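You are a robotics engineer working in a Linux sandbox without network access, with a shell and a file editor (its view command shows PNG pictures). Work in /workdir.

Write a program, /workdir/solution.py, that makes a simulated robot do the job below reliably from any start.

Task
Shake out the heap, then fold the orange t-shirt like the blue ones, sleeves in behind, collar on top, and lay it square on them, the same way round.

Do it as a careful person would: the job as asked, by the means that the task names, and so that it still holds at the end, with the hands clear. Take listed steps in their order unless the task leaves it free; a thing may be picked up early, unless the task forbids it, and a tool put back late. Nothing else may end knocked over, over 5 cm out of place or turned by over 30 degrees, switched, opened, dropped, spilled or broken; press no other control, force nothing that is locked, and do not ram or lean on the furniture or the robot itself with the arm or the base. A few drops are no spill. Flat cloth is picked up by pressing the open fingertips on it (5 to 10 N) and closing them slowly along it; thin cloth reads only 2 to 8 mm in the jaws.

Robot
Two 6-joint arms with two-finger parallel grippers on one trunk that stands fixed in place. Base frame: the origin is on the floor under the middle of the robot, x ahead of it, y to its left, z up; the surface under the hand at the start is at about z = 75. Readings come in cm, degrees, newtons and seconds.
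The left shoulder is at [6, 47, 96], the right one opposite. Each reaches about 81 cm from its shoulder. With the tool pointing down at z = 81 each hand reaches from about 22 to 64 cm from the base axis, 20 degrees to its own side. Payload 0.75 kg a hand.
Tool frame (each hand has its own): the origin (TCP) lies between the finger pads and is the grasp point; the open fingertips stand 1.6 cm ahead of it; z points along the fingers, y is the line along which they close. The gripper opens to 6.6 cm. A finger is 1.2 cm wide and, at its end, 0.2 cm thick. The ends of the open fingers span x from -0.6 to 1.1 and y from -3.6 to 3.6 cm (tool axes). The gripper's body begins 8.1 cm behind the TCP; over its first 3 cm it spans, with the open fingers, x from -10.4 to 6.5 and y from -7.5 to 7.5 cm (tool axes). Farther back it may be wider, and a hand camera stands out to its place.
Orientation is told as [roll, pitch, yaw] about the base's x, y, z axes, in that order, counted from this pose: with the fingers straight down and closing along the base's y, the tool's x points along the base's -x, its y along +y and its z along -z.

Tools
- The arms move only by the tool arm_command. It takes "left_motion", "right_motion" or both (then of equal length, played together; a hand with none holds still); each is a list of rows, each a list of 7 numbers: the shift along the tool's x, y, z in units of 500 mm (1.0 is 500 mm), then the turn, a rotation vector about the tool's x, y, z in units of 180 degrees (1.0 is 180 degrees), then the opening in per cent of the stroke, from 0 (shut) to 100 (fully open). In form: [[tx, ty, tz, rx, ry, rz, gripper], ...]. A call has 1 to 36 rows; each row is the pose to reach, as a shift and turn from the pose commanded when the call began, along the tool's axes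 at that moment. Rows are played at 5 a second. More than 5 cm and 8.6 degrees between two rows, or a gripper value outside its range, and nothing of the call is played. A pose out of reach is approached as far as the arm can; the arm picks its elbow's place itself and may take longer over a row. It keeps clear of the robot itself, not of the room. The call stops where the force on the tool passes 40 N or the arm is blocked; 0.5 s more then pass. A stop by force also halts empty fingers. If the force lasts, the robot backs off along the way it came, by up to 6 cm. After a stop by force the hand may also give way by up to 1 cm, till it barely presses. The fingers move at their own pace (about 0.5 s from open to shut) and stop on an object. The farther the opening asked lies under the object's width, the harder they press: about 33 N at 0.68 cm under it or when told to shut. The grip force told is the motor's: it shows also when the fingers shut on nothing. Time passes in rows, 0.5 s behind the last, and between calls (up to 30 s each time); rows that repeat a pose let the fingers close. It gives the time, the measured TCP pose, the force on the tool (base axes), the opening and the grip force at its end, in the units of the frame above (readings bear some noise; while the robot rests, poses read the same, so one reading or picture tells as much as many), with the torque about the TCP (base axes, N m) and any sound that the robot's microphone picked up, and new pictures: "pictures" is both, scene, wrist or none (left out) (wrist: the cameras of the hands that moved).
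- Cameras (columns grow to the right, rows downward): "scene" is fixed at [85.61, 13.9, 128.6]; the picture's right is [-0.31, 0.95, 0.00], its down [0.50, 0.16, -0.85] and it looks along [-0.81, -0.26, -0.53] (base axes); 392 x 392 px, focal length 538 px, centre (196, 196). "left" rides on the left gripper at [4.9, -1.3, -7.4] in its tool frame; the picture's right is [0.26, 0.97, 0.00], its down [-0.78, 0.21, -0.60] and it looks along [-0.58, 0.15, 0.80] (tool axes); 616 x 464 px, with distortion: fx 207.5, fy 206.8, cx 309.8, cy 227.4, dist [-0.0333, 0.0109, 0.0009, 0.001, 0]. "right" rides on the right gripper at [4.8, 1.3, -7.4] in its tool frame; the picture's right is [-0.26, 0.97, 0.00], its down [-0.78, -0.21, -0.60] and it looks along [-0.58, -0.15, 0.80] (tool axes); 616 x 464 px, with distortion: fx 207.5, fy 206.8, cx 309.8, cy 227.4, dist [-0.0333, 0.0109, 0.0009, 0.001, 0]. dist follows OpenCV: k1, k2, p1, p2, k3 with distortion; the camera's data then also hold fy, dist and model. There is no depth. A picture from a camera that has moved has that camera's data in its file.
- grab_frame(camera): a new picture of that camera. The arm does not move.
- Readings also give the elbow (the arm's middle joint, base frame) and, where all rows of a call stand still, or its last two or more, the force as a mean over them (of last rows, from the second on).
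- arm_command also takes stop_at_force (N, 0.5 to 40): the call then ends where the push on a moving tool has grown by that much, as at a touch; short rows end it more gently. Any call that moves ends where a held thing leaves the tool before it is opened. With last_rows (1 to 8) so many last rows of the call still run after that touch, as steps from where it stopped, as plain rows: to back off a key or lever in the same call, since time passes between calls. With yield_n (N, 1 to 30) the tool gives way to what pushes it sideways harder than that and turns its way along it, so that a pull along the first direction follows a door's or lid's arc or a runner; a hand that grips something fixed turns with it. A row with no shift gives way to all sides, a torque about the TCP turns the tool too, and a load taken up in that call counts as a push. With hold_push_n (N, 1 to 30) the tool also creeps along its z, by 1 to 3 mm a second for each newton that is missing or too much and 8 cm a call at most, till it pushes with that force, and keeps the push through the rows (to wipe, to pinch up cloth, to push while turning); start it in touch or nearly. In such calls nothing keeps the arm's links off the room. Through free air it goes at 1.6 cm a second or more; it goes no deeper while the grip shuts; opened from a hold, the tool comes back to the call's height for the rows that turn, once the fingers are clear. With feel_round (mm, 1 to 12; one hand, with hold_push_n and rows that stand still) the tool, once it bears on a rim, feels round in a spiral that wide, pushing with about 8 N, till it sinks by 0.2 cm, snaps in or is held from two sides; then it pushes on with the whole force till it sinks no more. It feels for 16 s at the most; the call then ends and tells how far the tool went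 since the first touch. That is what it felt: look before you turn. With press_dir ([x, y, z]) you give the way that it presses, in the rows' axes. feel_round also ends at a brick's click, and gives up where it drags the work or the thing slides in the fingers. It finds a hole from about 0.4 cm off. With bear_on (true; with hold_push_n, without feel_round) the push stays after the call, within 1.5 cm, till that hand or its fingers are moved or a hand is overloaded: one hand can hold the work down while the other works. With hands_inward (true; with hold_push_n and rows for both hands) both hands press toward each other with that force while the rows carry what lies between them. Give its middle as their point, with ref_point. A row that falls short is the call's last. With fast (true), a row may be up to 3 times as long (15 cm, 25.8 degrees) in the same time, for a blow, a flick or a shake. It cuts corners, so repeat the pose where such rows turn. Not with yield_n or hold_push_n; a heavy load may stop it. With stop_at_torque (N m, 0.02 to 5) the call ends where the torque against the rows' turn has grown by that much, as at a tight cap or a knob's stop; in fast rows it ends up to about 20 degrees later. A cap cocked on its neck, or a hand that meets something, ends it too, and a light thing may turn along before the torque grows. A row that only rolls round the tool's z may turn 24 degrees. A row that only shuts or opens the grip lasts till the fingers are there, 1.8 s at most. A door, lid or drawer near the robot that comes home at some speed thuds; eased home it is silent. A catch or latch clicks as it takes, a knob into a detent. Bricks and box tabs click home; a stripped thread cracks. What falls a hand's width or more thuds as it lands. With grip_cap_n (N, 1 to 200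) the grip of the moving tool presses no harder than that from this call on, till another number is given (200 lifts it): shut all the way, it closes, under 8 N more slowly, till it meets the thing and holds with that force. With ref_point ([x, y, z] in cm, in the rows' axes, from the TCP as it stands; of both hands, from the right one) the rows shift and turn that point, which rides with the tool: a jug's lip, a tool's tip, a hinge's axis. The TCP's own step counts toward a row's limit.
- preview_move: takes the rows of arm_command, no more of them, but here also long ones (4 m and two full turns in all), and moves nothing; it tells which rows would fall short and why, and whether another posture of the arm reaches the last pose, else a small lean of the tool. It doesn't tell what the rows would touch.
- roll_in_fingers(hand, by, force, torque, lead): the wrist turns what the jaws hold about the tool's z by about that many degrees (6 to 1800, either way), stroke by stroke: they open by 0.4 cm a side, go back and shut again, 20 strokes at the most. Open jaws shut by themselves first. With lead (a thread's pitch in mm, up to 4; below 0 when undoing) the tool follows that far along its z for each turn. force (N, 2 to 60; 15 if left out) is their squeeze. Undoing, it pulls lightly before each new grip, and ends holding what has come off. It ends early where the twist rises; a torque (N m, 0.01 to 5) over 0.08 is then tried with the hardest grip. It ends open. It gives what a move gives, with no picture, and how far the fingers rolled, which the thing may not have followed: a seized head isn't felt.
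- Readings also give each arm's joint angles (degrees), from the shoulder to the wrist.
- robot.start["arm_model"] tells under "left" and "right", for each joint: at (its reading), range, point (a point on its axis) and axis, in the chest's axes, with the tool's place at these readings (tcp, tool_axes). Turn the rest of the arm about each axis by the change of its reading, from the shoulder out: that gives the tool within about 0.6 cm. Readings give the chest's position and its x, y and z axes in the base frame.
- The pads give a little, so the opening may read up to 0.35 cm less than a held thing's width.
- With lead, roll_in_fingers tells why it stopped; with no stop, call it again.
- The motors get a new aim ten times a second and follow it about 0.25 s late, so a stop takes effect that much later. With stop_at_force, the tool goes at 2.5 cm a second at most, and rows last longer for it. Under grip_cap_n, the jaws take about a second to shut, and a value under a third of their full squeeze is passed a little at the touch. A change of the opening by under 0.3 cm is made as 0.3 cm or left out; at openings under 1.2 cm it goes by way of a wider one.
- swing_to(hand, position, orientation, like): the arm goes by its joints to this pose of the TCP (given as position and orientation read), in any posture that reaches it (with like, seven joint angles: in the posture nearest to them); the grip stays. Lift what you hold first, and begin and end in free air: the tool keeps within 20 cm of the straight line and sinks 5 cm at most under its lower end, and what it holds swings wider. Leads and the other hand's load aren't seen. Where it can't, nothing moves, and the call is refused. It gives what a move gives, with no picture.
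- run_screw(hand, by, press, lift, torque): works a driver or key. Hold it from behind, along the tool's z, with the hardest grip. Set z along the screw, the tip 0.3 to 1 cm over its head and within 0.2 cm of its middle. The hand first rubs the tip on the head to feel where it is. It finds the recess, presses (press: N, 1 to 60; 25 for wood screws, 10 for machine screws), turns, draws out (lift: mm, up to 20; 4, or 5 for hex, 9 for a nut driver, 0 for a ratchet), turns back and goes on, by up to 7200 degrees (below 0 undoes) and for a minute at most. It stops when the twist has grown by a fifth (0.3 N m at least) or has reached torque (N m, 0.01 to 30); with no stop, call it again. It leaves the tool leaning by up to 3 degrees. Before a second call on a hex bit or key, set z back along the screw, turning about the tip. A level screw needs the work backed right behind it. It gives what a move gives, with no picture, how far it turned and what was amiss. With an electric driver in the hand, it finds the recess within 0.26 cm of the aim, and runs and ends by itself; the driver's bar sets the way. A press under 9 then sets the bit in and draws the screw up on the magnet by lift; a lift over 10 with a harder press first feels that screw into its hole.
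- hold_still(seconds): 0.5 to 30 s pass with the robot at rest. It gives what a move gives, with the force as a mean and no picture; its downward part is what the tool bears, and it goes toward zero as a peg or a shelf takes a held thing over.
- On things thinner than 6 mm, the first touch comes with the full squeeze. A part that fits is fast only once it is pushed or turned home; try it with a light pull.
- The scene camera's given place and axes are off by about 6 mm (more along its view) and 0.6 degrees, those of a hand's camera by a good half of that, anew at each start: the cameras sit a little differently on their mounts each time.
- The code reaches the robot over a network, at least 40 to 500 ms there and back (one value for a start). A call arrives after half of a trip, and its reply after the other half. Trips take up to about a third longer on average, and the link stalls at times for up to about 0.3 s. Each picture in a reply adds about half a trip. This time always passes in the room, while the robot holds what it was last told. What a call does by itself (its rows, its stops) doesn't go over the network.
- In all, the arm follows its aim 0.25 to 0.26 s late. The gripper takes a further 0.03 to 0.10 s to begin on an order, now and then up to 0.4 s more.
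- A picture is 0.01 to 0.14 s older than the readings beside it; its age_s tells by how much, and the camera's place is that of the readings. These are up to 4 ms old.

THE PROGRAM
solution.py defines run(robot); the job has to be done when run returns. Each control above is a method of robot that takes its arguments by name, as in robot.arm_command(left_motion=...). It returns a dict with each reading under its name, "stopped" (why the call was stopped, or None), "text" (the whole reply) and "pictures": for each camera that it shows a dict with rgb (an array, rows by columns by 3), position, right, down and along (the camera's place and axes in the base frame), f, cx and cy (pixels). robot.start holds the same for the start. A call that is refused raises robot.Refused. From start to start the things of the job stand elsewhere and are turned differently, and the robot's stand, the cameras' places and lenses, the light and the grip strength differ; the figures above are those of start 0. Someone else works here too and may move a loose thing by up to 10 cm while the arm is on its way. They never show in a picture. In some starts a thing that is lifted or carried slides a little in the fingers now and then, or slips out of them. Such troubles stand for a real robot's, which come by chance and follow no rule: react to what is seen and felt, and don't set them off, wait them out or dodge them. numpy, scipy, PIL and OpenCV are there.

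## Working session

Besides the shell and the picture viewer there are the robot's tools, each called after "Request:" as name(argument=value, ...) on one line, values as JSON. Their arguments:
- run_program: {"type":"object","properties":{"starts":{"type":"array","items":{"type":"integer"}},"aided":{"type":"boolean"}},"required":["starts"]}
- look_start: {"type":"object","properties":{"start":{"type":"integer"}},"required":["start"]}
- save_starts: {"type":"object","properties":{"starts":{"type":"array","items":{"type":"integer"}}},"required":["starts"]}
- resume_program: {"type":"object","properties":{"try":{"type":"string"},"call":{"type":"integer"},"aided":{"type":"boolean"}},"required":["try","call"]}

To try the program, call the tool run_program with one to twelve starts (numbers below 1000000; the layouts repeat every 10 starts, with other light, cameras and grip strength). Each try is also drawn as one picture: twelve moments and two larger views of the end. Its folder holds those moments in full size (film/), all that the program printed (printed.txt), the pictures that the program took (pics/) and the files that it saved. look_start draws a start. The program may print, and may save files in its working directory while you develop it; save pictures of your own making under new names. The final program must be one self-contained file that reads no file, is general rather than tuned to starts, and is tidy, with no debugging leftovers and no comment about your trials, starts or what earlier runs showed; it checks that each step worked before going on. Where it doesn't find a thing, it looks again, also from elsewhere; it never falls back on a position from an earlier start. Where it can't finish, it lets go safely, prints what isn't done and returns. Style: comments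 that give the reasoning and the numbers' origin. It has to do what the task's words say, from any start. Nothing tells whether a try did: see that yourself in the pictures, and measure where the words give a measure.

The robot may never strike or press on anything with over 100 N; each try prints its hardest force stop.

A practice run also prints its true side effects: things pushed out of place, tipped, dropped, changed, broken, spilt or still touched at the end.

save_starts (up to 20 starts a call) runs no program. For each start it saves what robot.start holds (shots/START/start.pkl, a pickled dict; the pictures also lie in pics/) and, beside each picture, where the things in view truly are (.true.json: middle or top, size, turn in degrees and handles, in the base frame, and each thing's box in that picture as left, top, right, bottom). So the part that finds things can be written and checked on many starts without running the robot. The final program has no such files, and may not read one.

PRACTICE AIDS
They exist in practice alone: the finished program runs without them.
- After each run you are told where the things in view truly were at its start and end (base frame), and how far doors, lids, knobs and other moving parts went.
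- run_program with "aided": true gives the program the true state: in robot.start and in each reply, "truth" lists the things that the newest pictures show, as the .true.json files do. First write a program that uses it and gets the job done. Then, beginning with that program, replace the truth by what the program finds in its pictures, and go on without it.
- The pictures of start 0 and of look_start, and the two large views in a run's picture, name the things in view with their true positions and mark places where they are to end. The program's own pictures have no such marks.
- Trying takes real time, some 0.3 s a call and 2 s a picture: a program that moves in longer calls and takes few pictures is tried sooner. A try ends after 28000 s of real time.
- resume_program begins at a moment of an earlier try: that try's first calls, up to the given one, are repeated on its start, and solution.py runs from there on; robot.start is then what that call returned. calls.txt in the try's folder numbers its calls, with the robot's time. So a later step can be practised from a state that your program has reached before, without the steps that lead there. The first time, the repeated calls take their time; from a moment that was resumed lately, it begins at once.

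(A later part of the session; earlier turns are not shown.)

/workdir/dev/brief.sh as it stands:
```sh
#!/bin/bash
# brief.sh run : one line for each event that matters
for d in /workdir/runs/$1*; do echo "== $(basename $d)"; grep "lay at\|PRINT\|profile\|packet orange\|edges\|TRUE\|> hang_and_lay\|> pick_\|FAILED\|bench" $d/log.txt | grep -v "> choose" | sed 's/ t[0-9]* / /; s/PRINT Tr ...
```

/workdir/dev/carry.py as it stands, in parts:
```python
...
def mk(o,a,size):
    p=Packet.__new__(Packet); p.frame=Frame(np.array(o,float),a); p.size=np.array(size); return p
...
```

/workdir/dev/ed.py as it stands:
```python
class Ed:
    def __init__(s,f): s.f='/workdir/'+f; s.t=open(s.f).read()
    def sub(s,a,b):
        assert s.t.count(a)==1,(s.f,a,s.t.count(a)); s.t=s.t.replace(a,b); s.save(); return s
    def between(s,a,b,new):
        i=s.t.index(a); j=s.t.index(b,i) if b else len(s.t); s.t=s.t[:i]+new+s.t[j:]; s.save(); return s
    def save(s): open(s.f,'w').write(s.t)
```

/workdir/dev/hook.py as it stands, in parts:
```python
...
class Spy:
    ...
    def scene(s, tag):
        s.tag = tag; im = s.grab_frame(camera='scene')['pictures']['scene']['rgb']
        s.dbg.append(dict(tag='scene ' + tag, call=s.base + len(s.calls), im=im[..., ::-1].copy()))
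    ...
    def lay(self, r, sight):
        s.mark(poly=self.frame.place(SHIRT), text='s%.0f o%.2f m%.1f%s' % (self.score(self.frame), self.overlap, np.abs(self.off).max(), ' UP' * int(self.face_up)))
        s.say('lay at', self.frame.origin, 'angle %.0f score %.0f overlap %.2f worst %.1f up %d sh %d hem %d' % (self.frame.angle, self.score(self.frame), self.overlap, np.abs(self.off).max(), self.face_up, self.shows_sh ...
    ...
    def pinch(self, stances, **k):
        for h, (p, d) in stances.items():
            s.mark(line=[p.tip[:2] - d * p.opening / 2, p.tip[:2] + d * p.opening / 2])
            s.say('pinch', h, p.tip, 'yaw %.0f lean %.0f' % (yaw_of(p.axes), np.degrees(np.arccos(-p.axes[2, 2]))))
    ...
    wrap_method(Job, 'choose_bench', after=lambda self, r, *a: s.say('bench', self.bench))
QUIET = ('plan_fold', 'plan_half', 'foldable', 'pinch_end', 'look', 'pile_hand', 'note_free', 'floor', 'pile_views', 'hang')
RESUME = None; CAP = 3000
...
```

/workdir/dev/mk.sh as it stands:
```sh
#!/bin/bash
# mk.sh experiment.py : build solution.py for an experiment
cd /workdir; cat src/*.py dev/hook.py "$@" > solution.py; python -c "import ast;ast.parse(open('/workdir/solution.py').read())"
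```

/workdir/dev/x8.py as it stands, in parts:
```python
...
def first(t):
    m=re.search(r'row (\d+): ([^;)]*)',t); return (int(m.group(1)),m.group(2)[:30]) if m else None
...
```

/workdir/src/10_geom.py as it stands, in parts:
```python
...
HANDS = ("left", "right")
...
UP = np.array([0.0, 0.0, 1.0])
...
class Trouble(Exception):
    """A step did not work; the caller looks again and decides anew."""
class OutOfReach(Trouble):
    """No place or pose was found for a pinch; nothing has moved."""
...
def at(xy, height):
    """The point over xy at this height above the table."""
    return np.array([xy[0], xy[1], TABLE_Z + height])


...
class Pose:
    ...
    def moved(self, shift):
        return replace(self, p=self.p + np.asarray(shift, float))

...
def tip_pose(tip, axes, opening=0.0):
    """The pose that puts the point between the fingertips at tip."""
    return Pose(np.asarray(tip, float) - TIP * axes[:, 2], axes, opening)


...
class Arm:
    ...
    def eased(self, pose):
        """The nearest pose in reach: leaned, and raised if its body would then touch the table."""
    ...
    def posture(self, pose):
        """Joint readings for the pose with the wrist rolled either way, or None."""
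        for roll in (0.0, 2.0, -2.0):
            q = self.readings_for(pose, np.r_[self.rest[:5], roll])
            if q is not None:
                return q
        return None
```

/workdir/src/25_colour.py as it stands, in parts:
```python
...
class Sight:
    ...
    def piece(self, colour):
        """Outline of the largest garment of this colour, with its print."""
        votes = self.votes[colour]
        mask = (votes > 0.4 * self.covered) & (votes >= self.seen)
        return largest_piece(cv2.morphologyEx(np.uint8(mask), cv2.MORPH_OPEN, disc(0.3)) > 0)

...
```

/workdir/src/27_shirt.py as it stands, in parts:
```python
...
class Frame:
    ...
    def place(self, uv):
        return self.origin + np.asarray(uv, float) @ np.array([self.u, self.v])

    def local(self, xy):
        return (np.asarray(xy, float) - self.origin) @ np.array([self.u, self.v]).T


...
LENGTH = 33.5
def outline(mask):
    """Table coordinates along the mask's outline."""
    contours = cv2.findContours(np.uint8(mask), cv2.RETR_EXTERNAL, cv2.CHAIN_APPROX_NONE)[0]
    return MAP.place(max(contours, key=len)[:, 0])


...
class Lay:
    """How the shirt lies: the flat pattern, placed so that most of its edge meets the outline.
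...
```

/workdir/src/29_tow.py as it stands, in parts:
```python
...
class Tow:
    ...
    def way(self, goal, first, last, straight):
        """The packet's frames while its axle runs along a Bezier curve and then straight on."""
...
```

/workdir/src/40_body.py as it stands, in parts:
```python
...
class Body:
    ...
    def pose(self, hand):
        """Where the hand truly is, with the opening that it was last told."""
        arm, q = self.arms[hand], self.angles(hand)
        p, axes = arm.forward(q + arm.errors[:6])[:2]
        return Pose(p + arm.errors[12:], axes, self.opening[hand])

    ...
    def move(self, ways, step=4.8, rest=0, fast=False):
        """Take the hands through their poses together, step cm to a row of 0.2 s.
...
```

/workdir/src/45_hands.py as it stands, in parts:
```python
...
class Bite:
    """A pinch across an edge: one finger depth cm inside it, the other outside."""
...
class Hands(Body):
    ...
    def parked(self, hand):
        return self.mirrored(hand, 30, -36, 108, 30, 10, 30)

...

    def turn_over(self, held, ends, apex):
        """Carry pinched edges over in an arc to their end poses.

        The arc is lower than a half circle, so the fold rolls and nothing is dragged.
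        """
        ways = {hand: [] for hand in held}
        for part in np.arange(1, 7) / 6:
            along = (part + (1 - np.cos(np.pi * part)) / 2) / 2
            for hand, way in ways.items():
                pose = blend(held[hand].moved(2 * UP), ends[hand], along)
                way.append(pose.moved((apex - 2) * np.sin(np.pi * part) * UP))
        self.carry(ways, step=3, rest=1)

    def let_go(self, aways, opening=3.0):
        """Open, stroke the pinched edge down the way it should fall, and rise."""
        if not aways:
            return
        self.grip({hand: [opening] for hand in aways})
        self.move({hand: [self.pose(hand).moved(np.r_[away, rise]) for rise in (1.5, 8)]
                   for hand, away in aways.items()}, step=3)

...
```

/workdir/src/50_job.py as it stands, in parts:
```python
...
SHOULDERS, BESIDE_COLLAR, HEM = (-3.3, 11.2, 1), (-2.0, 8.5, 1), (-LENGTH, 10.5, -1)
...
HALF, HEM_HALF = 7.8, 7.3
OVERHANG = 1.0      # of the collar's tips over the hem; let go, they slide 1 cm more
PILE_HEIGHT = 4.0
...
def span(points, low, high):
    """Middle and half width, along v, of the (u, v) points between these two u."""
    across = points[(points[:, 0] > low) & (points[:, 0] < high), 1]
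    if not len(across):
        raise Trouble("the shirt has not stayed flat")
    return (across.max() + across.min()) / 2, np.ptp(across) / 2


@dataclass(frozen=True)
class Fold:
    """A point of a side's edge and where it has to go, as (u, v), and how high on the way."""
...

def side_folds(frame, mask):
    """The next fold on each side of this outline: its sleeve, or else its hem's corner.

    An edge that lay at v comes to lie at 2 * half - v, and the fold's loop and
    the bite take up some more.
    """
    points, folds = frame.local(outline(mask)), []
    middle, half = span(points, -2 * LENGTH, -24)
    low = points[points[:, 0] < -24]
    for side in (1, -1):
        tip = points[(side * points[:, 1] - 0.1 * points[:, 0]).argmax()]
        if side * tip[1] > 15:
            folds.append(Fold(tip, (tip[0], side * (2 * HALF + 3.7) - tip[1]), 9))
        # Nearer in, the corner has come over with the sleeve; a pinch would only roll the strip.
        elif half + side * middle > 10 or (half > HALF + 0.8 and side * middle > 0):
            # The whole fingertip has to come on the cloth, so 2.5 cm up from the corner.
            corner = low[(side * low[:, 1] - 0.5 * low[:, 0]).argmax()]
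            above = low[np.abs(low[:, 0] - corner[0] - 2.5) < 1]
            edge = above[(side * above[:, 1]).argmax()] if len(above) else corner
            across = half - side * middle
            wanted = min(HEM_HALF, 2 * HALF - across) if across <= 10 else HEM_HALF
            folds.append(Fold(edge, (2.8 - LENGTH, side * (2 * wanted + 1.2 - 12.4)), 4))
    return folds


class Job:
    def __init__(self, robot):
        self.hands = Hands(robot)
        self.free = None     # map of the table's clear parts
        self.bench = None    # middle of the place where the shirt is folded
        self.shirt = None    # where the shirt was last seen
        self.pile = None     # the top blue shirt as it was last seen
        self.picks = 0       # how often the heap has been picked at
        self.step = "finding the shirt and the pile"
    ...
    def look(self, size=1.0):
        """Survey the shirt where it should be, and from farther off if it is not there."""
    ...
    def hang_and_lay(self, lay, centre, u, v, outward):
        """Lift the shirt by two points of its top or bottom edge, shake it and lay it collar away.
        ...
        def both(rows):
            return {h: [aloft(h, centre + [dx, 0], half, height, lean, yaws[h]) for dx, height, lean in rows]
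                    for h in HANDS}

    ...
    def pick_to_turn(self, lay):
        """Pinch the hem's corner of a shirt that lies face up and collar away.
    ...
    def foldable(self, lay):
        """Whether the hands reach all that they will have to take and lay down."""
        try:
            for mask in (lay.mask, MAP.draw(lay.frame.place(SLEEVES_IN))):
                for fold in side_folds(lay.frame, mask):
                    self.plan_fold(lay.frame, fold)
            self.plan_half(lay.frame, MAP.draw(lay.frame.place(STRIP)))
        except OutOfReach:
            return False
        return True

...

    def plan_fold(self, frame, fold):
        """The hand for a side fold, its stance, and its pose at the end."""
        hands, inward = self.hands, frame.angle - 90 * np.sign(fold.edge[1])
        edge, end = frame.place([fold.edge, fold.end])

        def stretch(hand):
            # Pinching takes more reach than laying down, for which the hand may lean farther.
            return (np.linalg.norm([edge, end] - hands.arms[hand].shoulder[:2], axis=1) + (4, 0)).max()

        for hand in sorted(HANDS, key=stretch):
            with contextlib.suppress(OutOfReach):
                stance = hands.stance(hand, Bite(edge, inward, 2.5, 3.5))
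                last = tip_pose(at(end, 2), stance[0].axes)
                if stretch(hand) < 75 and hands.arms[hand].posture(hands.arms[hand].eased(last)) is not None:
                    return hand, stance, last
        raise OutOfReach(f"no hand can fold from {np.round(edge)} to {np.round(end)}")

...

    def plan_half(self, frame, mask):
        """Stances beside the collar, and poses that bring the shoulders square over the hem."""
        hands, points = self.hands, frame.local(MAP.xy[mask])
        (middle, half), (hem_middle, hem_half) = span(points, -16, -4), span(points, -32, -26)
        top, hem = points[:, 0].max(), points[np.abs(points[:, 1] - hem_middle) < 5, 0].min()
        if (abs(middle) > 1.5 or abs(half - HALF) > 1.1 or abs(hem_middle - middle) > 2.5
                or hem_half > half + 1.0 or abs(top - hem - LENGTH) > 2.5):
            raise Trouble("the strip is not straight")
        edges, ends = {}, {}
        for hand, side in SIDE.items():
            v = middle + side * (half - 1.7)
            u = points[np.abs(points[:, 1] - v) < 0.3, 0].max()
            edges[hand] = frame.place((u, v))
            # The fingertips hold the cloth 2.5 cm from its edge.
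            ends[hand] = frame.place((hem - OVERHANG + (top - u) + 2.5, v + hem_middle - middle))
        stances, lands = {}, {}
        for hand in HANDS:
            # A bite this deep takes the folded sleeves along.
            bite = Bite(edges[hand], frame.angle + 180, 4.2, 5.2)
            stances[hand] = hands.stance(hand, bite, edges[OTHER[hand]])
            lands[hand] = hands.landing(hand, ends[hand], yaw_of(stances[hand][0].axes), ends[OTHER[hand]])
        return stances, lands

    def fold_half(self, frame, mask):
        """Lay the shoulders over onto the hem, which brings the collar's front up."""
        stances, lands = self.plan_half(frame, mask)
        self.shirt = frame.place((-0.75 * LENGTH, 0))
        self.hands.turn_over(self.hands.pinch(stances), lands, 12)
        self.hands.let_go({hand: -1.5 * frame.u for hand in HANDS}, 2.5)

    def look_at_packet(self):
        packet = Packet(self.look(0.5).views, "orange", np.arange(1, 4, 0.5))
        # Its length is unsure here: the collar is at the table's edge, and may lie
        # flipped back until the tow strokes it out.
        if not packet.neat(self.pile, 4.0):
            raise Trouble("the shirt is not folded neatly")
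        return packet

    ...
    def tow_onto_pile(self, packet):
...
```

```bash
cd /workdir; dev/brief.sh 041 170 | grep -v "PRINT FAILED\|bench\|s2[0-9] o0.2"; python dev/dbg.py 041 "[e for e in D if e['tag']=='packet orange' and e['height']>4][:1]" 5 11 "(13,13)"; cp pics/a.png pics/b.png;  python dev/dbg.py 041 "[e for e in D if e['tag']=='fold_sides' or e['tag']=='fold_in'][-1:]" 5 7 "(20,18)"; cp pics/a.png pics/c.png; python dev/dbg.py 041 "[e for e in D if e['tag']=='packet orange' and e['height']<4][:1]" 5 11 "(13,13)"
```

```text
== 041_start50

#65 [47.8 6.6] a30 s44 o0.58 w15.8 up 0 sh 1 hem 0 -> HANG
#82 [59.2 -0. ] a-1 s113 o0.95 w0.9 up 0 sh 1 hem 1
#118 profile 7.4/-7.6 7.9/-7.7 7.9/-7.5 7.9/-7.6 8.0/-7.2 7.6/-7.2 7.3/-7.7 u -34.5..0.2
#132 packet orange [32.8 -0.3] a-180 size [14.6 17.7] top 2.0 star [-2.2 -0.9] fill 0.94
#153 packet orange [ 41.9 -43.3] a-3 size [17. 17.4] top 6.5 star [-4. -1.1] fill 0.89
#153 edges [-0.4 -0.3 -0.1 2. ] turn 10
#153 TRUE corners [[2.6, 11.8], [-8.2, 5.6], [-7.9, -8.3], [7.2, -6.9]] neck [7.8 0.8] top 83.4 pile seen [0.4 0.2] -1
#153 FAILED the shirt does not lie square on the pile
== 041_start51

#65 [47.6 5.8] a28 s43 o0.57 w16.0 up 0 sh 1 hem 0 -> HANG
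#82 [59.1 0.2] a0 s112 o0.96 w1.8 up 0 sh 1 hem 1
#126 profile 6.6/-8.2 7.4/-8.6 7.8/-8.4 7.8/-8.0 7.0/-7.6 5.9/-6.9 4.9/-6.7 u -35.5..-1.3
#140 packet orange [31.2 -0.8] a-174 size [16.9 16.5] top 2.5 star [-3.7 -0.3] fill 0.94
#161 packet orange [ 43.1 -41.1] a-3 size [16.4 16.8] top 6.5 star [-4.2 -0.8] fill 0.94
#161 edges [ 0.4 -0.4 0.4 0.4] turn -3
#161 TRUE corners [[7.2, -7.9], [7.7, 8.2], [-6.7, 8.4], [-7.8, -8.1]] neck [ 8.2 -0.5] top 83.2 pile seen [-0.1 0.7] -2
== 041_start52

#65 [47.8 5.7] a28 s43 o0.56 w16.1 up 0 sh 1 hem 0 -> HANG
#82 [59.6 0. ] a1 s104 o0.94 w1.3 up 0 sh 1 hem 1
#118 profile 6.9/-7.5 7.2/-8.2 7.1/-8.1 6.9/-8.4 6.4/-9.0 6.1/-9.7 5.4/-9.8 u -34.5..0.1
#132 packet orange [30.4 -2.5] a-169 size [19. 16.7] top 2.0 star [-2.8 -1. ] fill 0.89
#153 packet orange [ 43.1 -32.5] a-3 size [19.5 17. ] top 6.0 star [-3.4 -1.7] fill 0.93
#153 edges [-1.3 -1. 1.6 -0.1] turn -2
#153 TRUE corners [[8.7, -8.4], [7.8, 7.0], [-7.4, 8.0], [-9.7, -8.0]] neck [ 9.8 -1.5] top 83.0 pile seen [ 0.3 -0.1] -2
#153 FAILED the shirt has not stayed neat
== 041_start53

#65 [44.3 4.2] a38 s64 o0.67 w11.9 up 0 sh 1 hem 0 -> HANG
#82 [55. -3.2] a1 s105 o0.94 w2.3 up 0 sh 1 hem 1 -> HANG
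#99 [55.9 -4.2] a1 s110 o0.95 w2.1 up 0 sh 1 hem 1
#135 profile 7.5/-7.3 7.6/-7.6 7.3/-7.2 7.1/-7.5 6.8/-7.4 6.3/-7.3 5.6/-7.5 u -35.4..-0.0
#149 packet orange [26.8 -5.1] a-176 size [18.2 15.6] top 2.5 star [-2.9 -0.7] fill 0.94
#170 packet orange [ 31.8 -45.7] a12 size [18.3 15.8] top 6.0 star [-3.5 -1.2] fill 0.95
#170 edges [-0.8 -0.1 0.9 0. ] turn 4
#170 TRUE corners [[9.1, -6.6], [7.6, 7.5], [-8.9, 6.8], [-7.8, -7.5]] neck [7.5 3.1] top 83.1 pile seen [-0.5 0. ] 0
== 041_start54

#65 [45.6 6.4] a35 s58 o0.59 w15.0 up 0 sh 1 hem 0 -> HANG
#82 [56.6 -3. ] a0 s110 o0.95 w1.3 up 0 sh 1 hem 1
#118 profile 7.5/-7.9 8.1/-7.9 8.5/-7.7 8.5/-7.9 7.9/-7.9 7.3/-7.9 6.7/-7.9 u -34.6..-0.0
#132 packet orange [29.3 -3.5] a-175 size [17.9 17.1] top 2.0 star [-3.6 -0.9] fill 0.94
#153 packet orange [ 37.2 -47.5] a3 size [17.7 17.7] top 6.0 star [-3.7 -1.4] fill 0.94
#153 edges [-0.4 -0.5 0.4 1.1] turn 1
#153 TRUE corners [[7.6, -8.5], [7.4, 7.7], [-8.0, 8.0], [-8.4, -8.1]] neck [ 8.5 -0.6] top 82.6 pile seen [-0.4 -0.5] -2
== 041_start55

#65 [37.9 6.1] a52 s32 o0.52 w11.5 up 0 sh 0 hem 0 -> HEAP
#94 [38.7 8.6] a51 s48 o0.57 w11.7 up 0 sh 1 hem 0 -> HANG
#111 [56.9 -5.3] a-4 s73 o0.85 w6.9 up 0 sh 1 hem 0 -> HANG
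#128 [56.4 -4.1] a5 s112 o0.96 w1.9 up 0 sh 1 hem 1
#172 profile 7.8/-7.6 8.4/-8.2 8.4/-8.0 8.0/-8.0 7.6/-7.5 6.2/-6.9 5.5/-6.4 u -34.7..0.1
#186 packet orange [29.6 -6.3] a-174 size [16.6 16.3] top 2.5 star [-3.9 -0.5] fill 0.95
#207 packet orange [ 30.3 -44.6] a-5 size [16.9 17.3] top 6.0 star [-4.1 -0.5] fill 0.95
#207 edges [-0. -0.8 0.3 0.7] turn -1
#207 TRUE corners [[6.9, 8.3], [-7.9, 8.3], [-7.3, -8.3], [6.5, -9.5]] neck [8.1 0.3] top 82.9 pile seen [-0.8 -0.1] 0
== 041_start56

#65 [47.6 6.2] a29 s41 o0.57 w15.6 up 0 sh 1 hem 0 -> HANG
#82 [59. 0.] a1 s100 o0.93 w2.2 up 0 sh 1 hem 1
#132 profile 7.9/-7.7 7.8/-8.4 7.1/-8.7 6.5/-9.0 5.8/-8.4 4.7/-7.5 3.8/-7.0 u -35.8..-1.3
#146 packet orange [30.8 -3. ] a-175 size [16.8 16.1] top 3.0 star [-4. -1.3] fill 0.89
#167 packet orange [ 41.4 -31.6] a-0 size [16.7 17.1] top 6.5 star [-4. -1.9] fill 0.94
#167 edges [-0.6 -0.4 -0.5 0.8] turn -2
#167 TRUE corners [[7.1, -8.7], [6.8, 8.7], [-7.5, 7.9], [-8.4, -7.4]] neck [ 7.8 -1.6] top 83.1 pile seen [-0. -0.2] -3
#167 FAILED the shirt has not stayed neat
== 041_start57

#65 [43.9 2.4] a29 s49 o0.62 w12.1 up 0 sh 1 hem 0 -> HANG
#82 [55.9 -3.4] a2 s113 o0.96 w1.3 up 0 sh 1 hem 1
#118 profile 7.2/-8.4 7.6/-8.1 7.3/-7.5 7.3/-7.5 6.7/-7.8 6.2/-7.8 5.9/-7.7 u -35.1..0.2
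#132 packet orange [28.1 -4.7] a-170 size [17.9 15.7] top 2.5 star [-3.5 -0.9] fill 0.95
#153 packet orange [ 38.2 -42.3] a3 size [18.1 15.8] top 6.0 star [-3.7 -1. ] fill 0.94
#153 edges [-0.3 -0.7 1.2 -0.9] turn -4
#153 TRUE corners [[8.4, -7.8], [8.2, 6.4], [-7.0, 7.4], [-8.8, -7.0]] neck [ 9.1 -1.3] top 82.9 pile seen [-0.3 -0.2] -3
== 041_start58

#65 [49.5 8.7] a36 s68 o0.70 w14.6 up 0 sh 1 hem 0 -> HANG
#82 [58.9 -0.4] a2 s95 o0.93 w3.3 up 0 sh 1 hem 1 -> HANG
#99 [59.4 1.2] a1 s105 o0.94 w1.7 up 0 sh 1 hem 1
#135 profile 6.9/-8.1 7.4/-8.4 7.3/-8.1 7.3/-7.9 7.4/-7.8 7.5/-7.1 7.4/-6.8 u -34.5..-0.2
#149 packet orange [31.5 1. ] a-177 size [17.3 16.4] top 2.5 star [-4. 0.1] fill 0.94
#170 packet orange [ 43.3 -33. ] a4 size [16.9 16.4] top 6.5 star [-4.1 -0.3] fill 0.96
#170 edges [0.2 0.1 0.6 0.7] turn -2
#170 TRUE corners [[6.6, -8.4], [8.4, 8.2], [-7.0, 8.6], [-7.8, -7.5]] neck [ 8.5 -1.9] top 82.8 pile seen [ 0.7 -0.3] -0
== 041_start59

#65 [43. -2.7] a38 s60 o0.67 w10.5 up 0 sh 1 hem 0 -> HANG
#82 [ 54.6 -11. ] a1 s107 o0.95 w1.1 up 0 sh 1 hem 1
#118 profile 7.2/-7.2 7.7/-8.3 7.4/-8.2 7.0/-8.4 6.7/-8.7 6.0/-9.0 5.4/-9.2 u -34.7..-0.2
#132 packet orange [ 27.3 -11.8] a-172 size [17.2 17.2] top 2.0 star [-3.2 -0.7] fill 0.91
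#153 packet orange [ 32.6 -52.6] a10 size [18. 18.5] top 6.0 star [-3.9 -1.1] fill 0.93
#153 edges [-0.5 -1.2 0.9 1.2] turn 4
#153 TRUE corners [[7.8, -8.4], [7.1, 7.1], [-8.7, 7.8], [-7.8, -8.2]] neck [ 9.1 -0.9] top 83.4 pile seen [ 0. -0.2] -3
#153 FAILED the shirt has not stayed neat
10
10
10
```

View /workdir/pics/b.png

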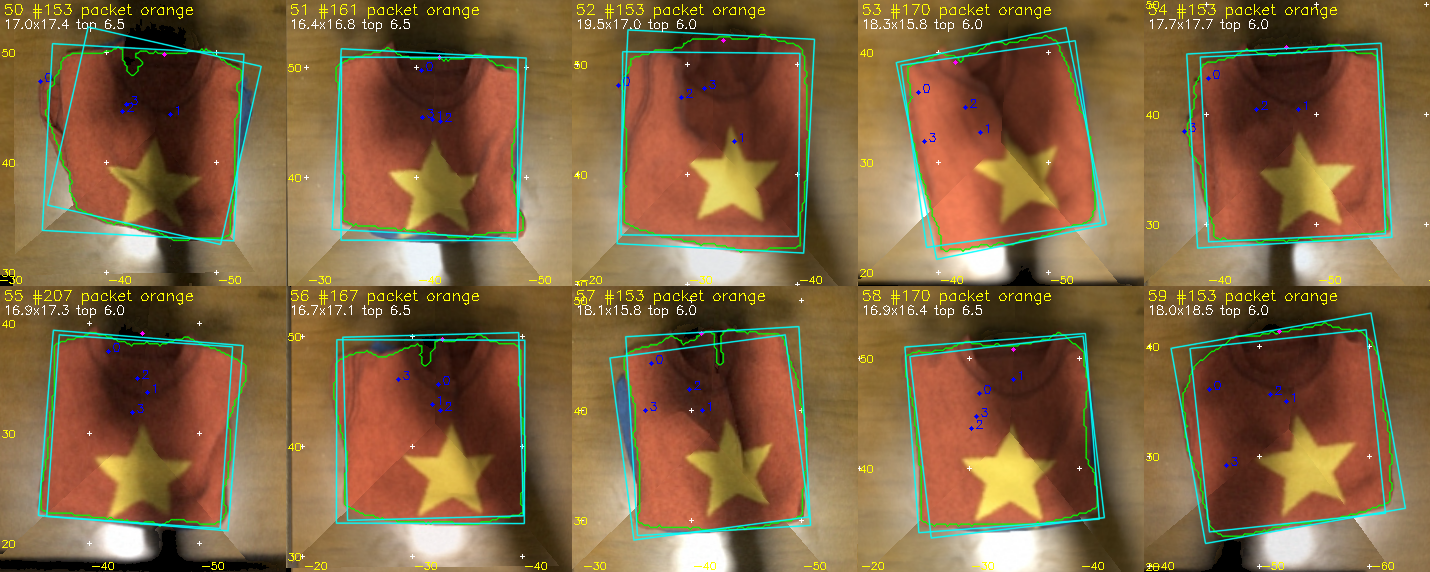

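View /workdir/pics/c.png

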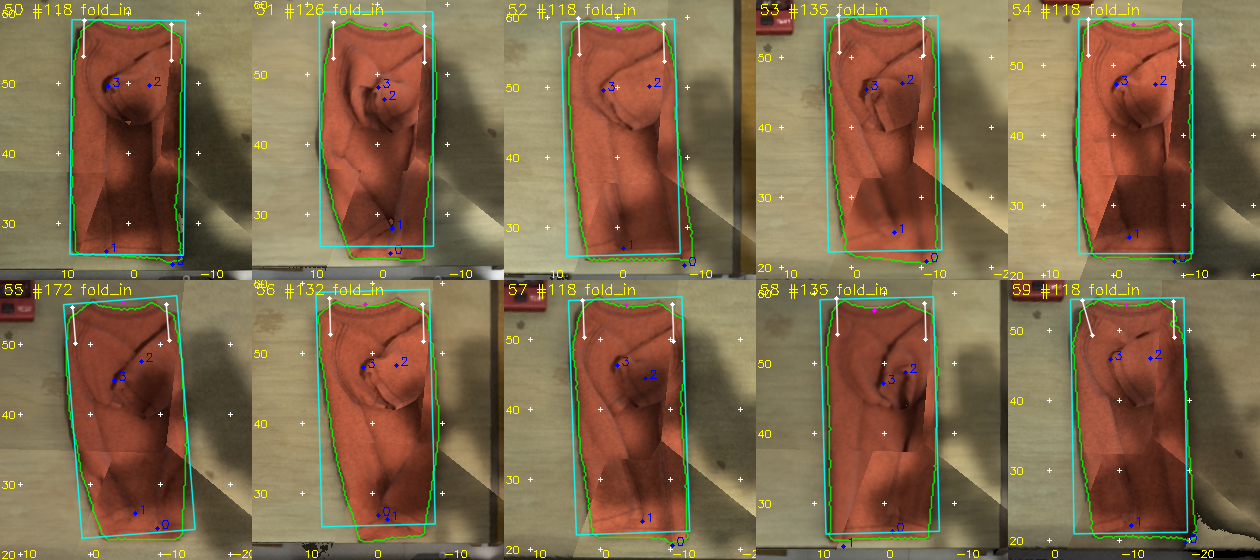

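View /workdir/pics/a.png

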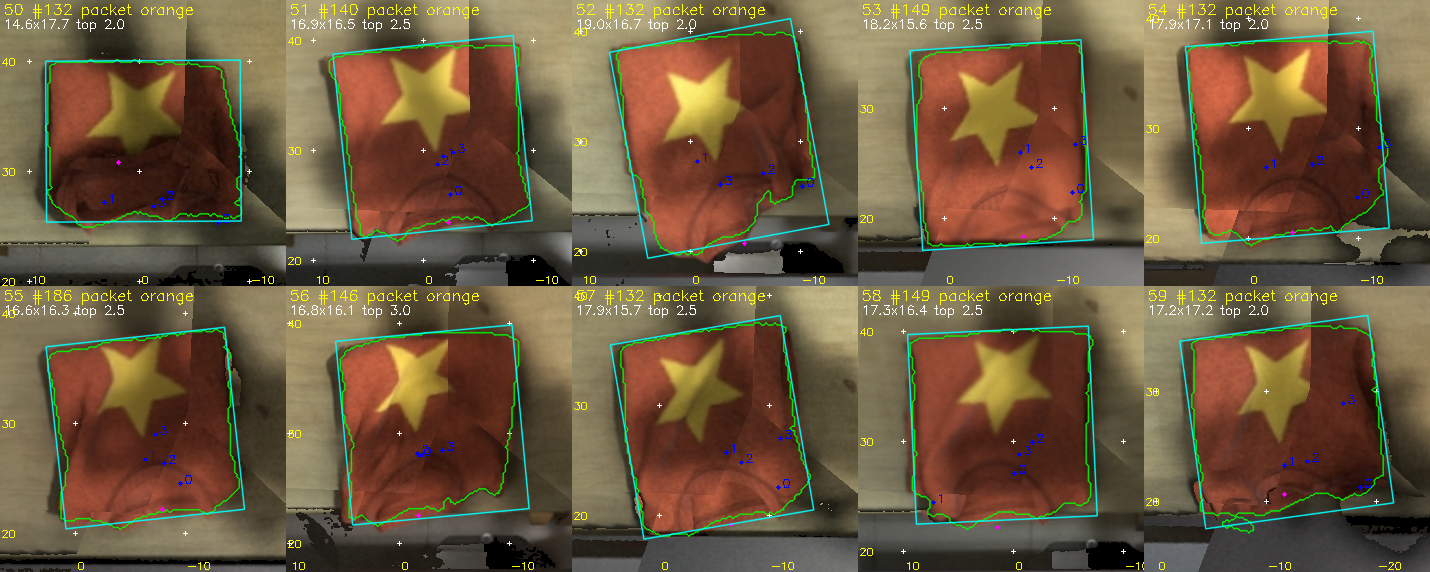

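```bash
cd /workdir; cp -r src src_v3; python - <<'EOF'
exec(open('/workdir/dev/ed.py').read())
e=Ed('src/50_job.py')
e.between('@dataclass(frozen=True)\nclass Fold:','class Job:','''def side_folds(frame, mask):
    """For each side of this outline that still stands out: its sleeve, its hem's corner, or both.

    A fold is a point of the edge and where it has to go. An edge that lay at v
    comes to lie at 2 * half - v, and the fold's loop and the bite take up some more.
    """
    points, sides = frame.local(outline(mask)), {}
    middle, half = span(points, -2 * LENGTH, -24)
    low = points[points[:, 0] < -24]
    for side, loop in SLEEVE_LOOP.items():
        folds = []
        tip = points[(side * points[:, 1] - 0.1 * points[:, 0]).argmax()]
        if side * tip[1] > 15:
            folds.append(frame.place([tip, (tip[0], side * (2 * HALF + loop) - tip[1])]))
        # Nearer in, the corner has come over already; a pinch would only roll the strip.
        if half + side * middle > 10 or (half > HALF + 0.8 and side * middle > 0):
            # The whole fingertip has to come on the cloth, so 2.5 cm up from the corner.
            corner = low[(side * low[:, 1] - 0.5 * low[:, 0]).argmax()]
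            above = low[np.abs(low[:, 0] - corner[0] - 2.5) < 1]
            edge = above[(side * above[:, 1]).argmax()] if len(above) else corner
            folds.append(frame.place([edge, (edge[0], side * (2 * HEM_HALF + HEM_LOOP - 12.4))]))
        if folds:
            sides[side] = folds
    return sides


''')
e.sub("OVERHANG = 1.0 ","""# What a side fold takes up. The right sleeve lies on top and slides back a little.
SLEEVE_LOOP, HEM_LOOP = {1: 3.7, -1: 2.9}, 1.2
OVERHANG = 1.0 """)
e.sub("""                for fold in side_folds(lay.frame, mask):
                    self.plan_fold(lay.frame, fold)
""","""                for side, folds in side_folds(lay.frame, mask).items():
                    self.plan_side(lay.frame, side, folds)
""")
e.between("    def plan_fold(self","    def plan_half(",'''    def plan_side(self, frame, side, folds):
        """Stances for one side's folds, and the poses at their ends.

        Sleeve and hem go over together, which keeps the fold straight. Where the
        far hand can't reach the hem, the sleeve goes first.
        """
        hands, inward = self.hands, frame.angle - 90 * side

        def stretch(hand, fold):
            # Pinching takes more reach than laying down, for which the hand may lean farther.
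            return (np.linalg.norm(fold - hands.arms[hand].shoulder[:2], axis=1) + (4, 0)).max()

        def plan(hand, fold, partner):
            arm, stance = hands.arms[hand], hands.stance(hand, Bite(fold[0], inward, 2.5, 3.5), partner)
            last = tip_pose(at(fold[1], 2), stance[0].axes)
            if stretch(hand, fold) > 75 or arm.posture(arm.eased(last)) is None:
                raise OutOfReach(f"the {hand} hand cannot fold to {np.round(fold[1])}")
            return stance, last

        if len(folds) == 2:
            (near, far), (sleeve, hem) = HANDS[::side], folds
            with contextlib.suppress(OutOfReach):
                return {near: plan(near, sleeve, hem[0]), far: plan(far, hem, sleeve[0])}
        for hand in sorted(HANDS, key=lambda h: stretch(h, folds[0])):
            with contextlib.suppress(OutOfReach):
                return {hand: plan(hand, folds[0], None)}
        raise OutOfReach(f"no hand can fold from {np.round(folds[0][0])}")

    def fold_in(self, frame, side, folds):
        hands, plans = self.hands, self.plan_side(frame, side, folds)
        held = hands.pinch({hand: stance for hand, (stance, _) in plans.items()}, alone=True)
        hands.turn_over(held, {hand: last for hand, (_, last) in plans.items()})
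        hands.let_go({hand: -1.5 * side * frame.v for hand in plans}, 2.0)

    def fold_sides(self, lay):
        """Fold both sides onto the back; give the strip's outline."""
        mask = lay.mask
        for _ in range(5):
            sides = side_folds(lay.frame, mask)
            if not sides:
                return mask
            for side, folds in sides.items():
                try:
                    self.fold_in(lay.frame, side, folds)
                except Missed as trouble:
                    print(f"Trying again: {trouble}.")
            mask = self.look().piece("orange")
        raise Trouble("the sides do not stay folded in")

''')
e.sub("self.hands.turn_over(self.hands.pinch(stances), lands, 12)","self.hands.turn_over(self.hands.pinch(stances), lands)")
e=Ed('src/45_hands.py')
e.sub("def turn_over(self, held, ends, apex):","def turn_over(self, held, ends):")
e.sub("""                way.append(pose.moved((apex - 2) * np.sin(np.pi * part) * UP))""","""                apex = 0.42 * np.linalg.norm(ends[hand].tip - held[hand].tip)
                way.append(pose.moved((apex - 2) * np.sin(np.pi * part) * UP))""")
e=Ed('dev/hook.py')
e.sub("QUIET = ('plan_fold',","QUIET = ('plan_side',")
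EOF
cat dev/t16.py; cat dev/fake.py | head -60
```

```text
"""whole job on the kinematic stand-in with ideal pictures, for every layout's bench"""
exec(open('/workdir/dev/common.py').read()); exec(open('/workdir/dev/carry.py').read())
from fake import Fake
from types import SimpleNamespace as N
piles=[(42,-44.5,-102),(42.7,-41.8,-88),(42,-32,-89),(32,-46,-82),(38,-47,-85),(31,-44,-94),(42,-32,-86),(38,-41,-79),(42,-33,-83),(32,-52,-81)]
for k in eval(sys.argv[1]):
    f='/workdir/dev/free%d.pkl'%k
    if not os.path.exists(f):
        S=Sight(views_of('035_start2%d'%k,lambda L:L[:12]),1.0); shirt=S.piece('orange'); spill=np.uint8((S.votes["orange"]>0)&(MAP.distance(shirt)<6))
        pickle.dump(S.bare|(cv2.dilate(spill|shirt,disc(1))>0),open(f,'wb'))
    fk=Fake(globals(),k); j=Job(fk); j.free=pickle.load(open(f,'rb')); j.note_free(j.free); j.choose_bench(); j.pile=mk(piles[k][:2],piles[k][2]+90,(16.7,16)); out=[]
    def lean(p): return '%.0f/%.0f'%(yaw_of(p.axes),np.degrees(np.arccos(-p.axes[2,2])))
    h=j.hands; P=h.pinch; LG=h.let_go
    h.pinch=lambda st,**kw:(out.append('P '+' '.join(x[0]+lean(p) for x,(p,_) in st.items())),P(st,**kw))[1]
    h.let_go=lambda aw,*a:(out.append('L '+' '.join(x[0]+lean(h.pose(x))+' z%.0f'%(h.pose(x).tip[2]-75) for x in aw)),LG(aw,*a))[1]
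    for off in eval(sys.argv[2]):
      F=Frame(j.bench+[LENGTH/2,0]+off[:2],off[2]); out.clear()
      lay=N(frame=F,mask=MAP.draw(F.place(SHIRT)),edge_at=lambda uv,o:F.place(uv))
      masks=[MAP.draw(F.place([(0,7),(0,-7),(-17,-7.4),(-33.5,-12),(-33.5,12),(-17,7.4)])),MAP.draw(F.place([(0,7.3),(0,-7.3),(-33.8,-7.3),(-33.8,7.3)]))]; it=iter(masks)
      j.look=lambda *a:N(piece=lambda c:next(it))
      if not j.foldable(lay): out.append('!!unfoldable')
      for name,fn in (('hang',lambda:j.hang_and_lay(lay,j.bench,*SHOULDERS)),('sides',lambda:j.fold_sides(lay)),('half',lambda:j.fold_half(F,masks[1])),('turn',lambda:j.pick_to_turn(lay)),('tow',lambda:j.tow_onto_pile(mk(F.place((-26.5,0)),F.angle+180,(17,16))))):
        try: fn()
        except Trouble as e: out.append('!!%s %s'%(name,e))
      print(k,j.bench,off,' | '.join(o for o in out if len(sys.argv)>3 or '!!' in o))
"""Kinematic stand-in for the robot, to catch planning bugs: python dev/fake.py [start]"""
import sys,pickle,runpy,numpy as np,os
from scipy.spatial.transform import Rotation as Rot
class Fake:
    class Refused(Exception): pass
    def __init__(s,G,n):
        s.start=pickle.load(open('/workdir/shots/%d/start.pkl'%n,'rb')); s.G=G; s.t=0
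        import json,glob
        s.truth=json.load(open(glob.glob('/workdir/shots/%d/pics/*scene*.true.json'%n)[0]))['things']
        s.arm={h:G['Arm'](s.start['arm_model'][h],[0,0,96.],np.eye(3)) for h in ('left','right')}
        s.q={h:a.rest.copy() for h,a in s.arm.items()}; s.w={h:6.6 for h in s.arm}
    def reply(s):
        r=dict(stopped=None,text='',t=s.t,pictures={})
        for h,a in s.arm.items():
            q=np.zeros(7); q[a.joints]=np.degrees(s.q[h]); r[h+'_joint angles']=q.tolist(); r[h+'_gripper_width']=max(s.w[h],0.3); r[h+'_force']=[0,0,0]; r[h+'_position']=a.forward(s.q[h])[0].tolist()
        return r
    def arm_command(s,**k):
        for h,a in s.arm.items():
            if h+'_motion' not in k: continue
            rows=np.array(k[h+'_motion']); assert len(rows)<=36
            p0,R0=a.forward(s.q[h])[:2]; p,R=p0,R0; m=3 if k.get('fast') else 1
            for r in rows:
                p2=p0+R0@r[:3]*50; R2=R0@Rot.from_rotvec(r[3:6]*np.pi).as_matrix()
                assert np.linalg.norm(p2-p)<=5*m and np.degrees(Rot.from_matrix(R.T@R2).magnitude())<=8.6*m,(h,r)
                p,R=p2,R2; s.q[h]=a.inverse(p,R,s.q[h]); assert s.q[h] is not None; s.w[h]=r[6]*.066
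        s.t+=0.2*len(rows)+0.5
        return s.reply()
    def grab_frame(s,camera): return dict(text='',pictures={camera:s.start['pictures'][camera]},truth=s.truth)
if __name__=='__main__':
    os.makedirs('/tmp/fake',exist_ok=True); os.chdir('/tmp/fake')
    G={'__name__':'sol'}; exec(compile(open('/workdir/solution.py').read(),'/workdir/solution.py','exec'),G)
    G['calibrate']=lambda *a:(999,0.5)
    G['run'](Fake(G,int(sys.argv[1]) if len(sys.argv)>1 else 4))
```

```bash
cd /workdir; python - <<'EOF'
exec(open('/workdir/dev/ed.py').read())
e=Ed('dev/t16.py')
e.sub("      j.look=lambda *a:N(piece=lambda c:next(it))","      j.look=lambda *a:N(piece=lambda c:masks[1])")
e.sub("for name,fn in (('hang',lambda:j.hang_and_lay(lay,j.bench,*SHOULDERS)),('sides',lambda:j.fold_sides(lay)),('half',lambda:j.fold_half(F,masks[1])),('turn',lambda:j.pick_to_turn(lay)),('tow',lambda:j.tow_onto_pile(mk(F.place((-26.5,0)),F.angle+180,(17,16))))):","for name,fn in [x for x in (('hang',lambda:j.hang_and_lay(lay,j.bench,*SHOULDERS)),('sides',lambda:j.fold_sides(lay)),('half',lambda:j.fold_half(F,masks[1])),('turn',lambda:j.pick_to_turn(lay)),('tow',lambda:j.tow_onto_pile(mk(F.place((-26.5,0)),F.angle+180,(17,16))))) if x[0] in os.environ.get('ONLY',x[0])]:")
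EOF
ONLY=sides timeout 550 python dev/t16.py "[0,3,4,5,9]" "[(0,0,0),(1,-1,2),(-1,1,-2)]" v 2>&1 | tail -22
```

```text
0 [42.5  0. ] (0, 0, 0) P l-180/10 r15/25 | L l-179/17 z2 r15/25 z2 | P r180/5 l-30/15 | L r179/19 z2 l-30/15 z2
0 [42.5  0. ] (1, -1, 2) P l-178/10 r2/20 | L l-176/22 z2 r2/20 z2 | P r-178/5 l-28/25 | L r-179/17 z2 l-28/25 z2
0 [42.5  0. ] (-1, 1, -2) P l-2/0 | L l-2/12 z2 | P r178/5 l-17/10 | L r177/19 z2 l-17/10 z2
3 [38.5 -4. ] (0, 0, 0) P l-180/10 r-30/5 | L l-178/19 z2 r-30/5 z2 | P r-0/0 | L r-0/3 z2
3 [38.5 -4. ] (1, -1, 2) P l-178/10 r2/5 | L l-176/24 z2 r2/5 z2 | P r2/0 | L r2/2 z2
3 [38.5 -4. ] (-1, 1, -2) P l178/5 r-32/15 | L l179/13 z2 r-32/15 z2 | P r178/5 l-137/30 | L r178/5 z2 l-137/30 z2
4 [39.5 -3. ] (0, 0, 0) P l-180/10 r-0/5 | L l-178/19 z2 r0/5 z2 | P r-0/0 | L r-0/7 z2
4 [39.5 -3. ] (1, -1, 2) P l-178/10 r2/5 | L l-176/23 z2 r2/5 z2 | P r2/0 | L r2/5 z2
4 [39.5 -3. ] (-1, 1, -2) P l178/5 r-47/20 | L l179/13 z2 r-47/20 z2 | P r178/5 l43/25 | L r178/8 z2 l43/25 z2
5 [38.5 -5. ] (0, 0, 0) P l-180/10 r-30/5 | L l-178/21 z2 r-30/5 z2 | P r-0/0 | L r-0/1 z2
5 [38.5 -5. ] (1, -1, 2) P l-178/10 r2/5 | L l-176/26 z2 r2/5 z2 | P r2/0 | L r2/0 z2
5 [38.5 -5. ] (-1, 1, -2) P l178/5 r163/15 | L l179/15 z2 r163/15 z2 | P r-2/0 | L r-2/2 z2
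9 [ 37. -11.] (0, 0, 0) P l-180/10 r-180/15 | L l-177/32 z2 r180/15 z2 | P r-0/0 | L r-0/0 z2
9 [ 37. -11.] (1, -1, 2) P l-178/10 r-178/15 | L l-175/38 z2 r-178/15 z2 | P r2/0 | L r2/0 z2
9 [ 37. -11.] (-1, 1, -2) P l178/5 r178/15 | L l179/27 z2 r178/15 z2 | P r-2/0 | L r-2/0 z2
```

```bash
cd /workdir; cat > dev/z2.py <<'EOF'
RESUME=('041_start50',82)
def experiment(s,job):
    job.shirt=job.bench
    lay=Lay(job.look()); mask=job.fold_sides(lay)
    job.fold_half(lay.frame,mask); job.look_at_packet()
EOF
dev/mk.sh dev/carry.py dev/z2.py; sed -n 80,84p runs/041_start50/calls.txt | cut -c1-150
```

```text
80 136.8 s arm_command
81 136.9 s grab_frame
82 137.1 s grab_frame
83 141.1 s arm_command
84 142.1 s arm_command
```

Request:
resume_program(try="041_start50", call=82, aided=true)

```text
start 50: the program ran to its end; ended at 162 s after 15 calls; force stops 0; side effects: none; picture: runs/042_start50/film.png
truly, at the start (base frame, cm): orange t-shirt middle [41.2, -8.8, 77.1], its own corners (two of the hem, then the upper outer ends) [[38.5, -18.5, 75.2], [42.6, -15.2, 77.1], [52.8, -12.7, 75.3], [34.2, -1.7, 75.1]], the middle of its top edge [50.3, -8.3, 75.8], 27% lying open; folded blue t-shirt middle [42.1, -44.4, 78.0], turned -102.0 degrees; folded blue t-shirt middle [41.6, -46.0, 76.0], turned -105.0 degrees; test button middle [65.0, 12.0, 77.0], slid to -0.0 (shut 0.0, open 0.3); screwdriver middle [59.2, 26.3, 75.8], turned -70.0 degrees; battery tester middle [69.0, 12.0, 76.5], turned -90.0 degrees
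truly, at the end (base frame, cm): orange t-shirt middle [41.5, -1.8, 75.5], its own corners (two of the hem, then the upper outer ends) [[23.7, -11.4, 76.3], [25.0, 0.0, 76.8], [50.6, -3.9, 76.3], [49.5, -18.9, 76.0]], the middle of its top edge [57.2, 1.5, 75.2], 73% lying open; test button middle [65.0, 12.0, 77.0], slid to -0.0 (shut 0.0, open 0.3); battery tester middle [69.0, 12.0, 76.5], turned -90.0 degrees; screwdriver middle [59.2, 26.3, 75.8], turned -70.0 degrees; folded blue t-shirt middle [42.1, -44.4, 78.0], turned -102.0 degrees
truly, parts that move: test button slides from 0 (shut) to 3 (open) mm: -0 at the start, -0 to -0 on the way, -0 at the end; green box lid turns from 0 (shut) to 115 (open) degrees: -0 at the start, -0 to -0 on the way, -0 at the end; charger switch slides from 0 (shut) to 14 (open) mm: 0 at the start, 0 to 0 on the way, 0 at the end
FAILED Trouble('the left hand has not arrived')
real 55 s, robot 162 s, 15 calls, 4 pictures
```

```bash
cd /workdir; cat runs/042_start50/log.txt | cut -c1-420
```

```text
#88 t144 lay at [59.2 -0. ] angle -1 score 112 overlap 0.95 worst 0.9 up 0 sh 1 hem 1 open 0.97
#88 t144 > fold_sides
#88 t144 > fold_in
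#88 t144 pinch left [49.8 18.9 75. ] yaw 179 lean 10
#88 t144 pinch right [29.8 11.9 75. ] yaw 14 lean 25
#93 t153 pinched | l tip [49.2 18.6 75.7] F [ 1.2 -0.9 -3. ] w 0.24 | r tip [29.9 10.4 75.6] F [ 3.  10.5 -3.7] w 0.30
#94 t156 let go | l tip [50.2 -0.1 78.7] F [-6.6  7.1  1.3] w 0.24 | r tip [29.2  3.7 77.5] F [ 2.2  8.2 -3.1] w 0.30
#96 t159 > fold_in
#96 t159 pinch right [ 49.4 -18.9  75. ] yaw 179 lean 5
#96 t159 pinch left [ 26.3 -11.7  75. ] yaw 44 lean 25
#97 t162 TEXT ['right hand out of reach, approached as far as the arm can: row 10 (row 10: the arm would meet the other arm; short by 0.7 cm and 5.0 degrees)']
#97 t162 TROUBLE in pinch the left hand has not arrived
#97 t162 FAILED the left hand has not arrived
#97 t162 PRINT FAILED Trouble('the left hand has not arrived')
```

View /workdir/runs/042_start50/film.png

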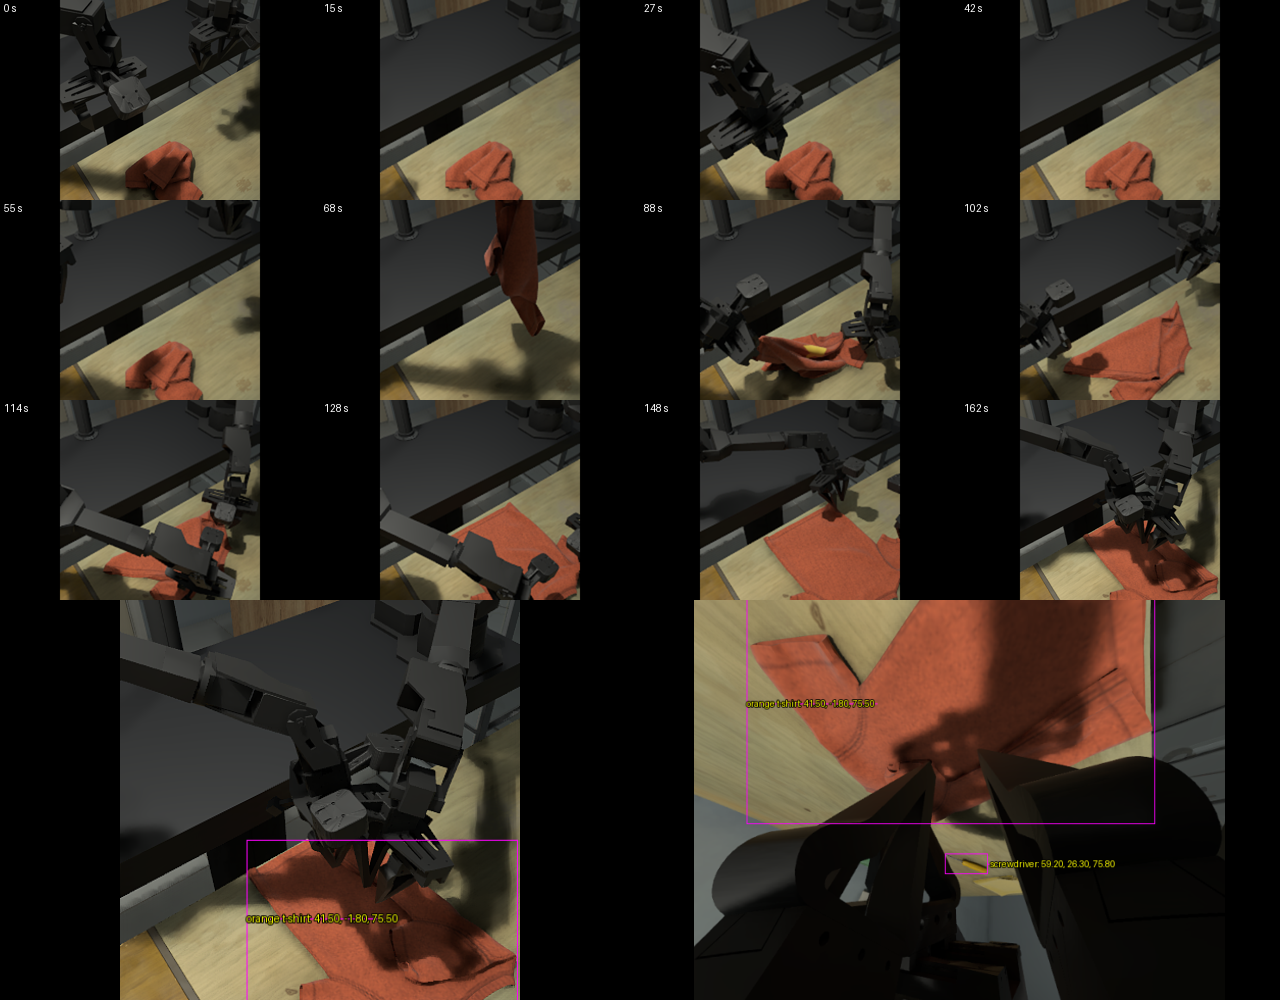

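```bash
cd /workdir; python - <<'EOF'
exec(open('/workdir/dev/ed.py').read())
e=Ed('src/50_job.py')
e.sub("""        hands, plans = self.hands, self.plan_side(frame, side, folds)
""","""        hands, plans = self.hands, self.plan_side(frame, side, folds)
        if len(plans) == 2:
            hands.move({hand: [hands.parked(hand)] for hand in HANDS})
""")
EOF
dev/mk.sh dev/carry.py dev/z2.py
```

```text
(no output)
```

Request:
resume_program(try="041_start50", call=82, aided=true)

```text
start 50: the program ran to its end; ended at 215 s after 44 calls; force stops 0; side effects: none; picture: runs/043_start50/film.png
truly, at the start (base frame, cm): orange t-shirt middle [41.2, -8.8, 77.1], its own corners (two of the hem, then the upper outer ends) [[38.5, -18.5, 75.2], [42.6, -15.2, 77.1], [52.8, -12.7, 75.3], [34.2, -1.7, 75.1]], the middle of its top edge [50.3, -8.3, 75.8], 27% lying open; folded blue t-shirt middle [42.1, -44.4, 78.0], turned -102.0 degrees; folded blue t-shirt middle [41.6, -46.0, 76.0], turned -105.0 degrees; test button middle [65.0, 12.0, 77.0], slid to -0.0 (shut 0.0, open 0.3); screwdriver middle [59.2, 26.3, 75.8], turned -70.0 degrees; battery tester middle [69.0, 12.0, 76.5], turned -90.0 degrees
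truly, at the end (base frame, cm): orange t-shirt middle [30.2, -0.4, 76.5], its own corners (two of the hem, then the upper outer ends) [[25.3, -0.3, 75.9], [26.6, -1.3, 75.7], [26.1, -4.1, 76.7], [26.0, -0.7, 76.1]], the middle of its top edge [22.2, -0.7, 74.3], 26% lying open
truly, parts that move: test button slides from 0 (shut) to 3 (open) mm: -0 at the start, -0 to -0 on the way, -0 at the end; green box lid turns from 0 (shut) to 115 (open) degrees: -0 at the start, -0 to -0 on the way, -0 at the end
real 170 s, robot 215 s, 44 calls, 12 pictures
```

```bash
cd /workdir; cat > dev/z3.py <<'EOF'
RESUME=('041_start50',82)
def experiment(s,job):
    job.shirt=job.bench
    lay=Lay(job.look())
    for side,(sleeve,hem) in side_folds(lay.frame,lay.mask).items():
        job.fold_in(lay.frame,side,[hem]); s.scene('hem'); job.fold_in(lay.frame,side,[sleeve]); s.scene('sleeve')
    mask=job.look().piece('orange')
    job.fold_half(lay.frame,mask); job.look_at_packet()
EOF
dev/mk.sh dev/carry.py dev/z3.py
```

```text
(no output)
```

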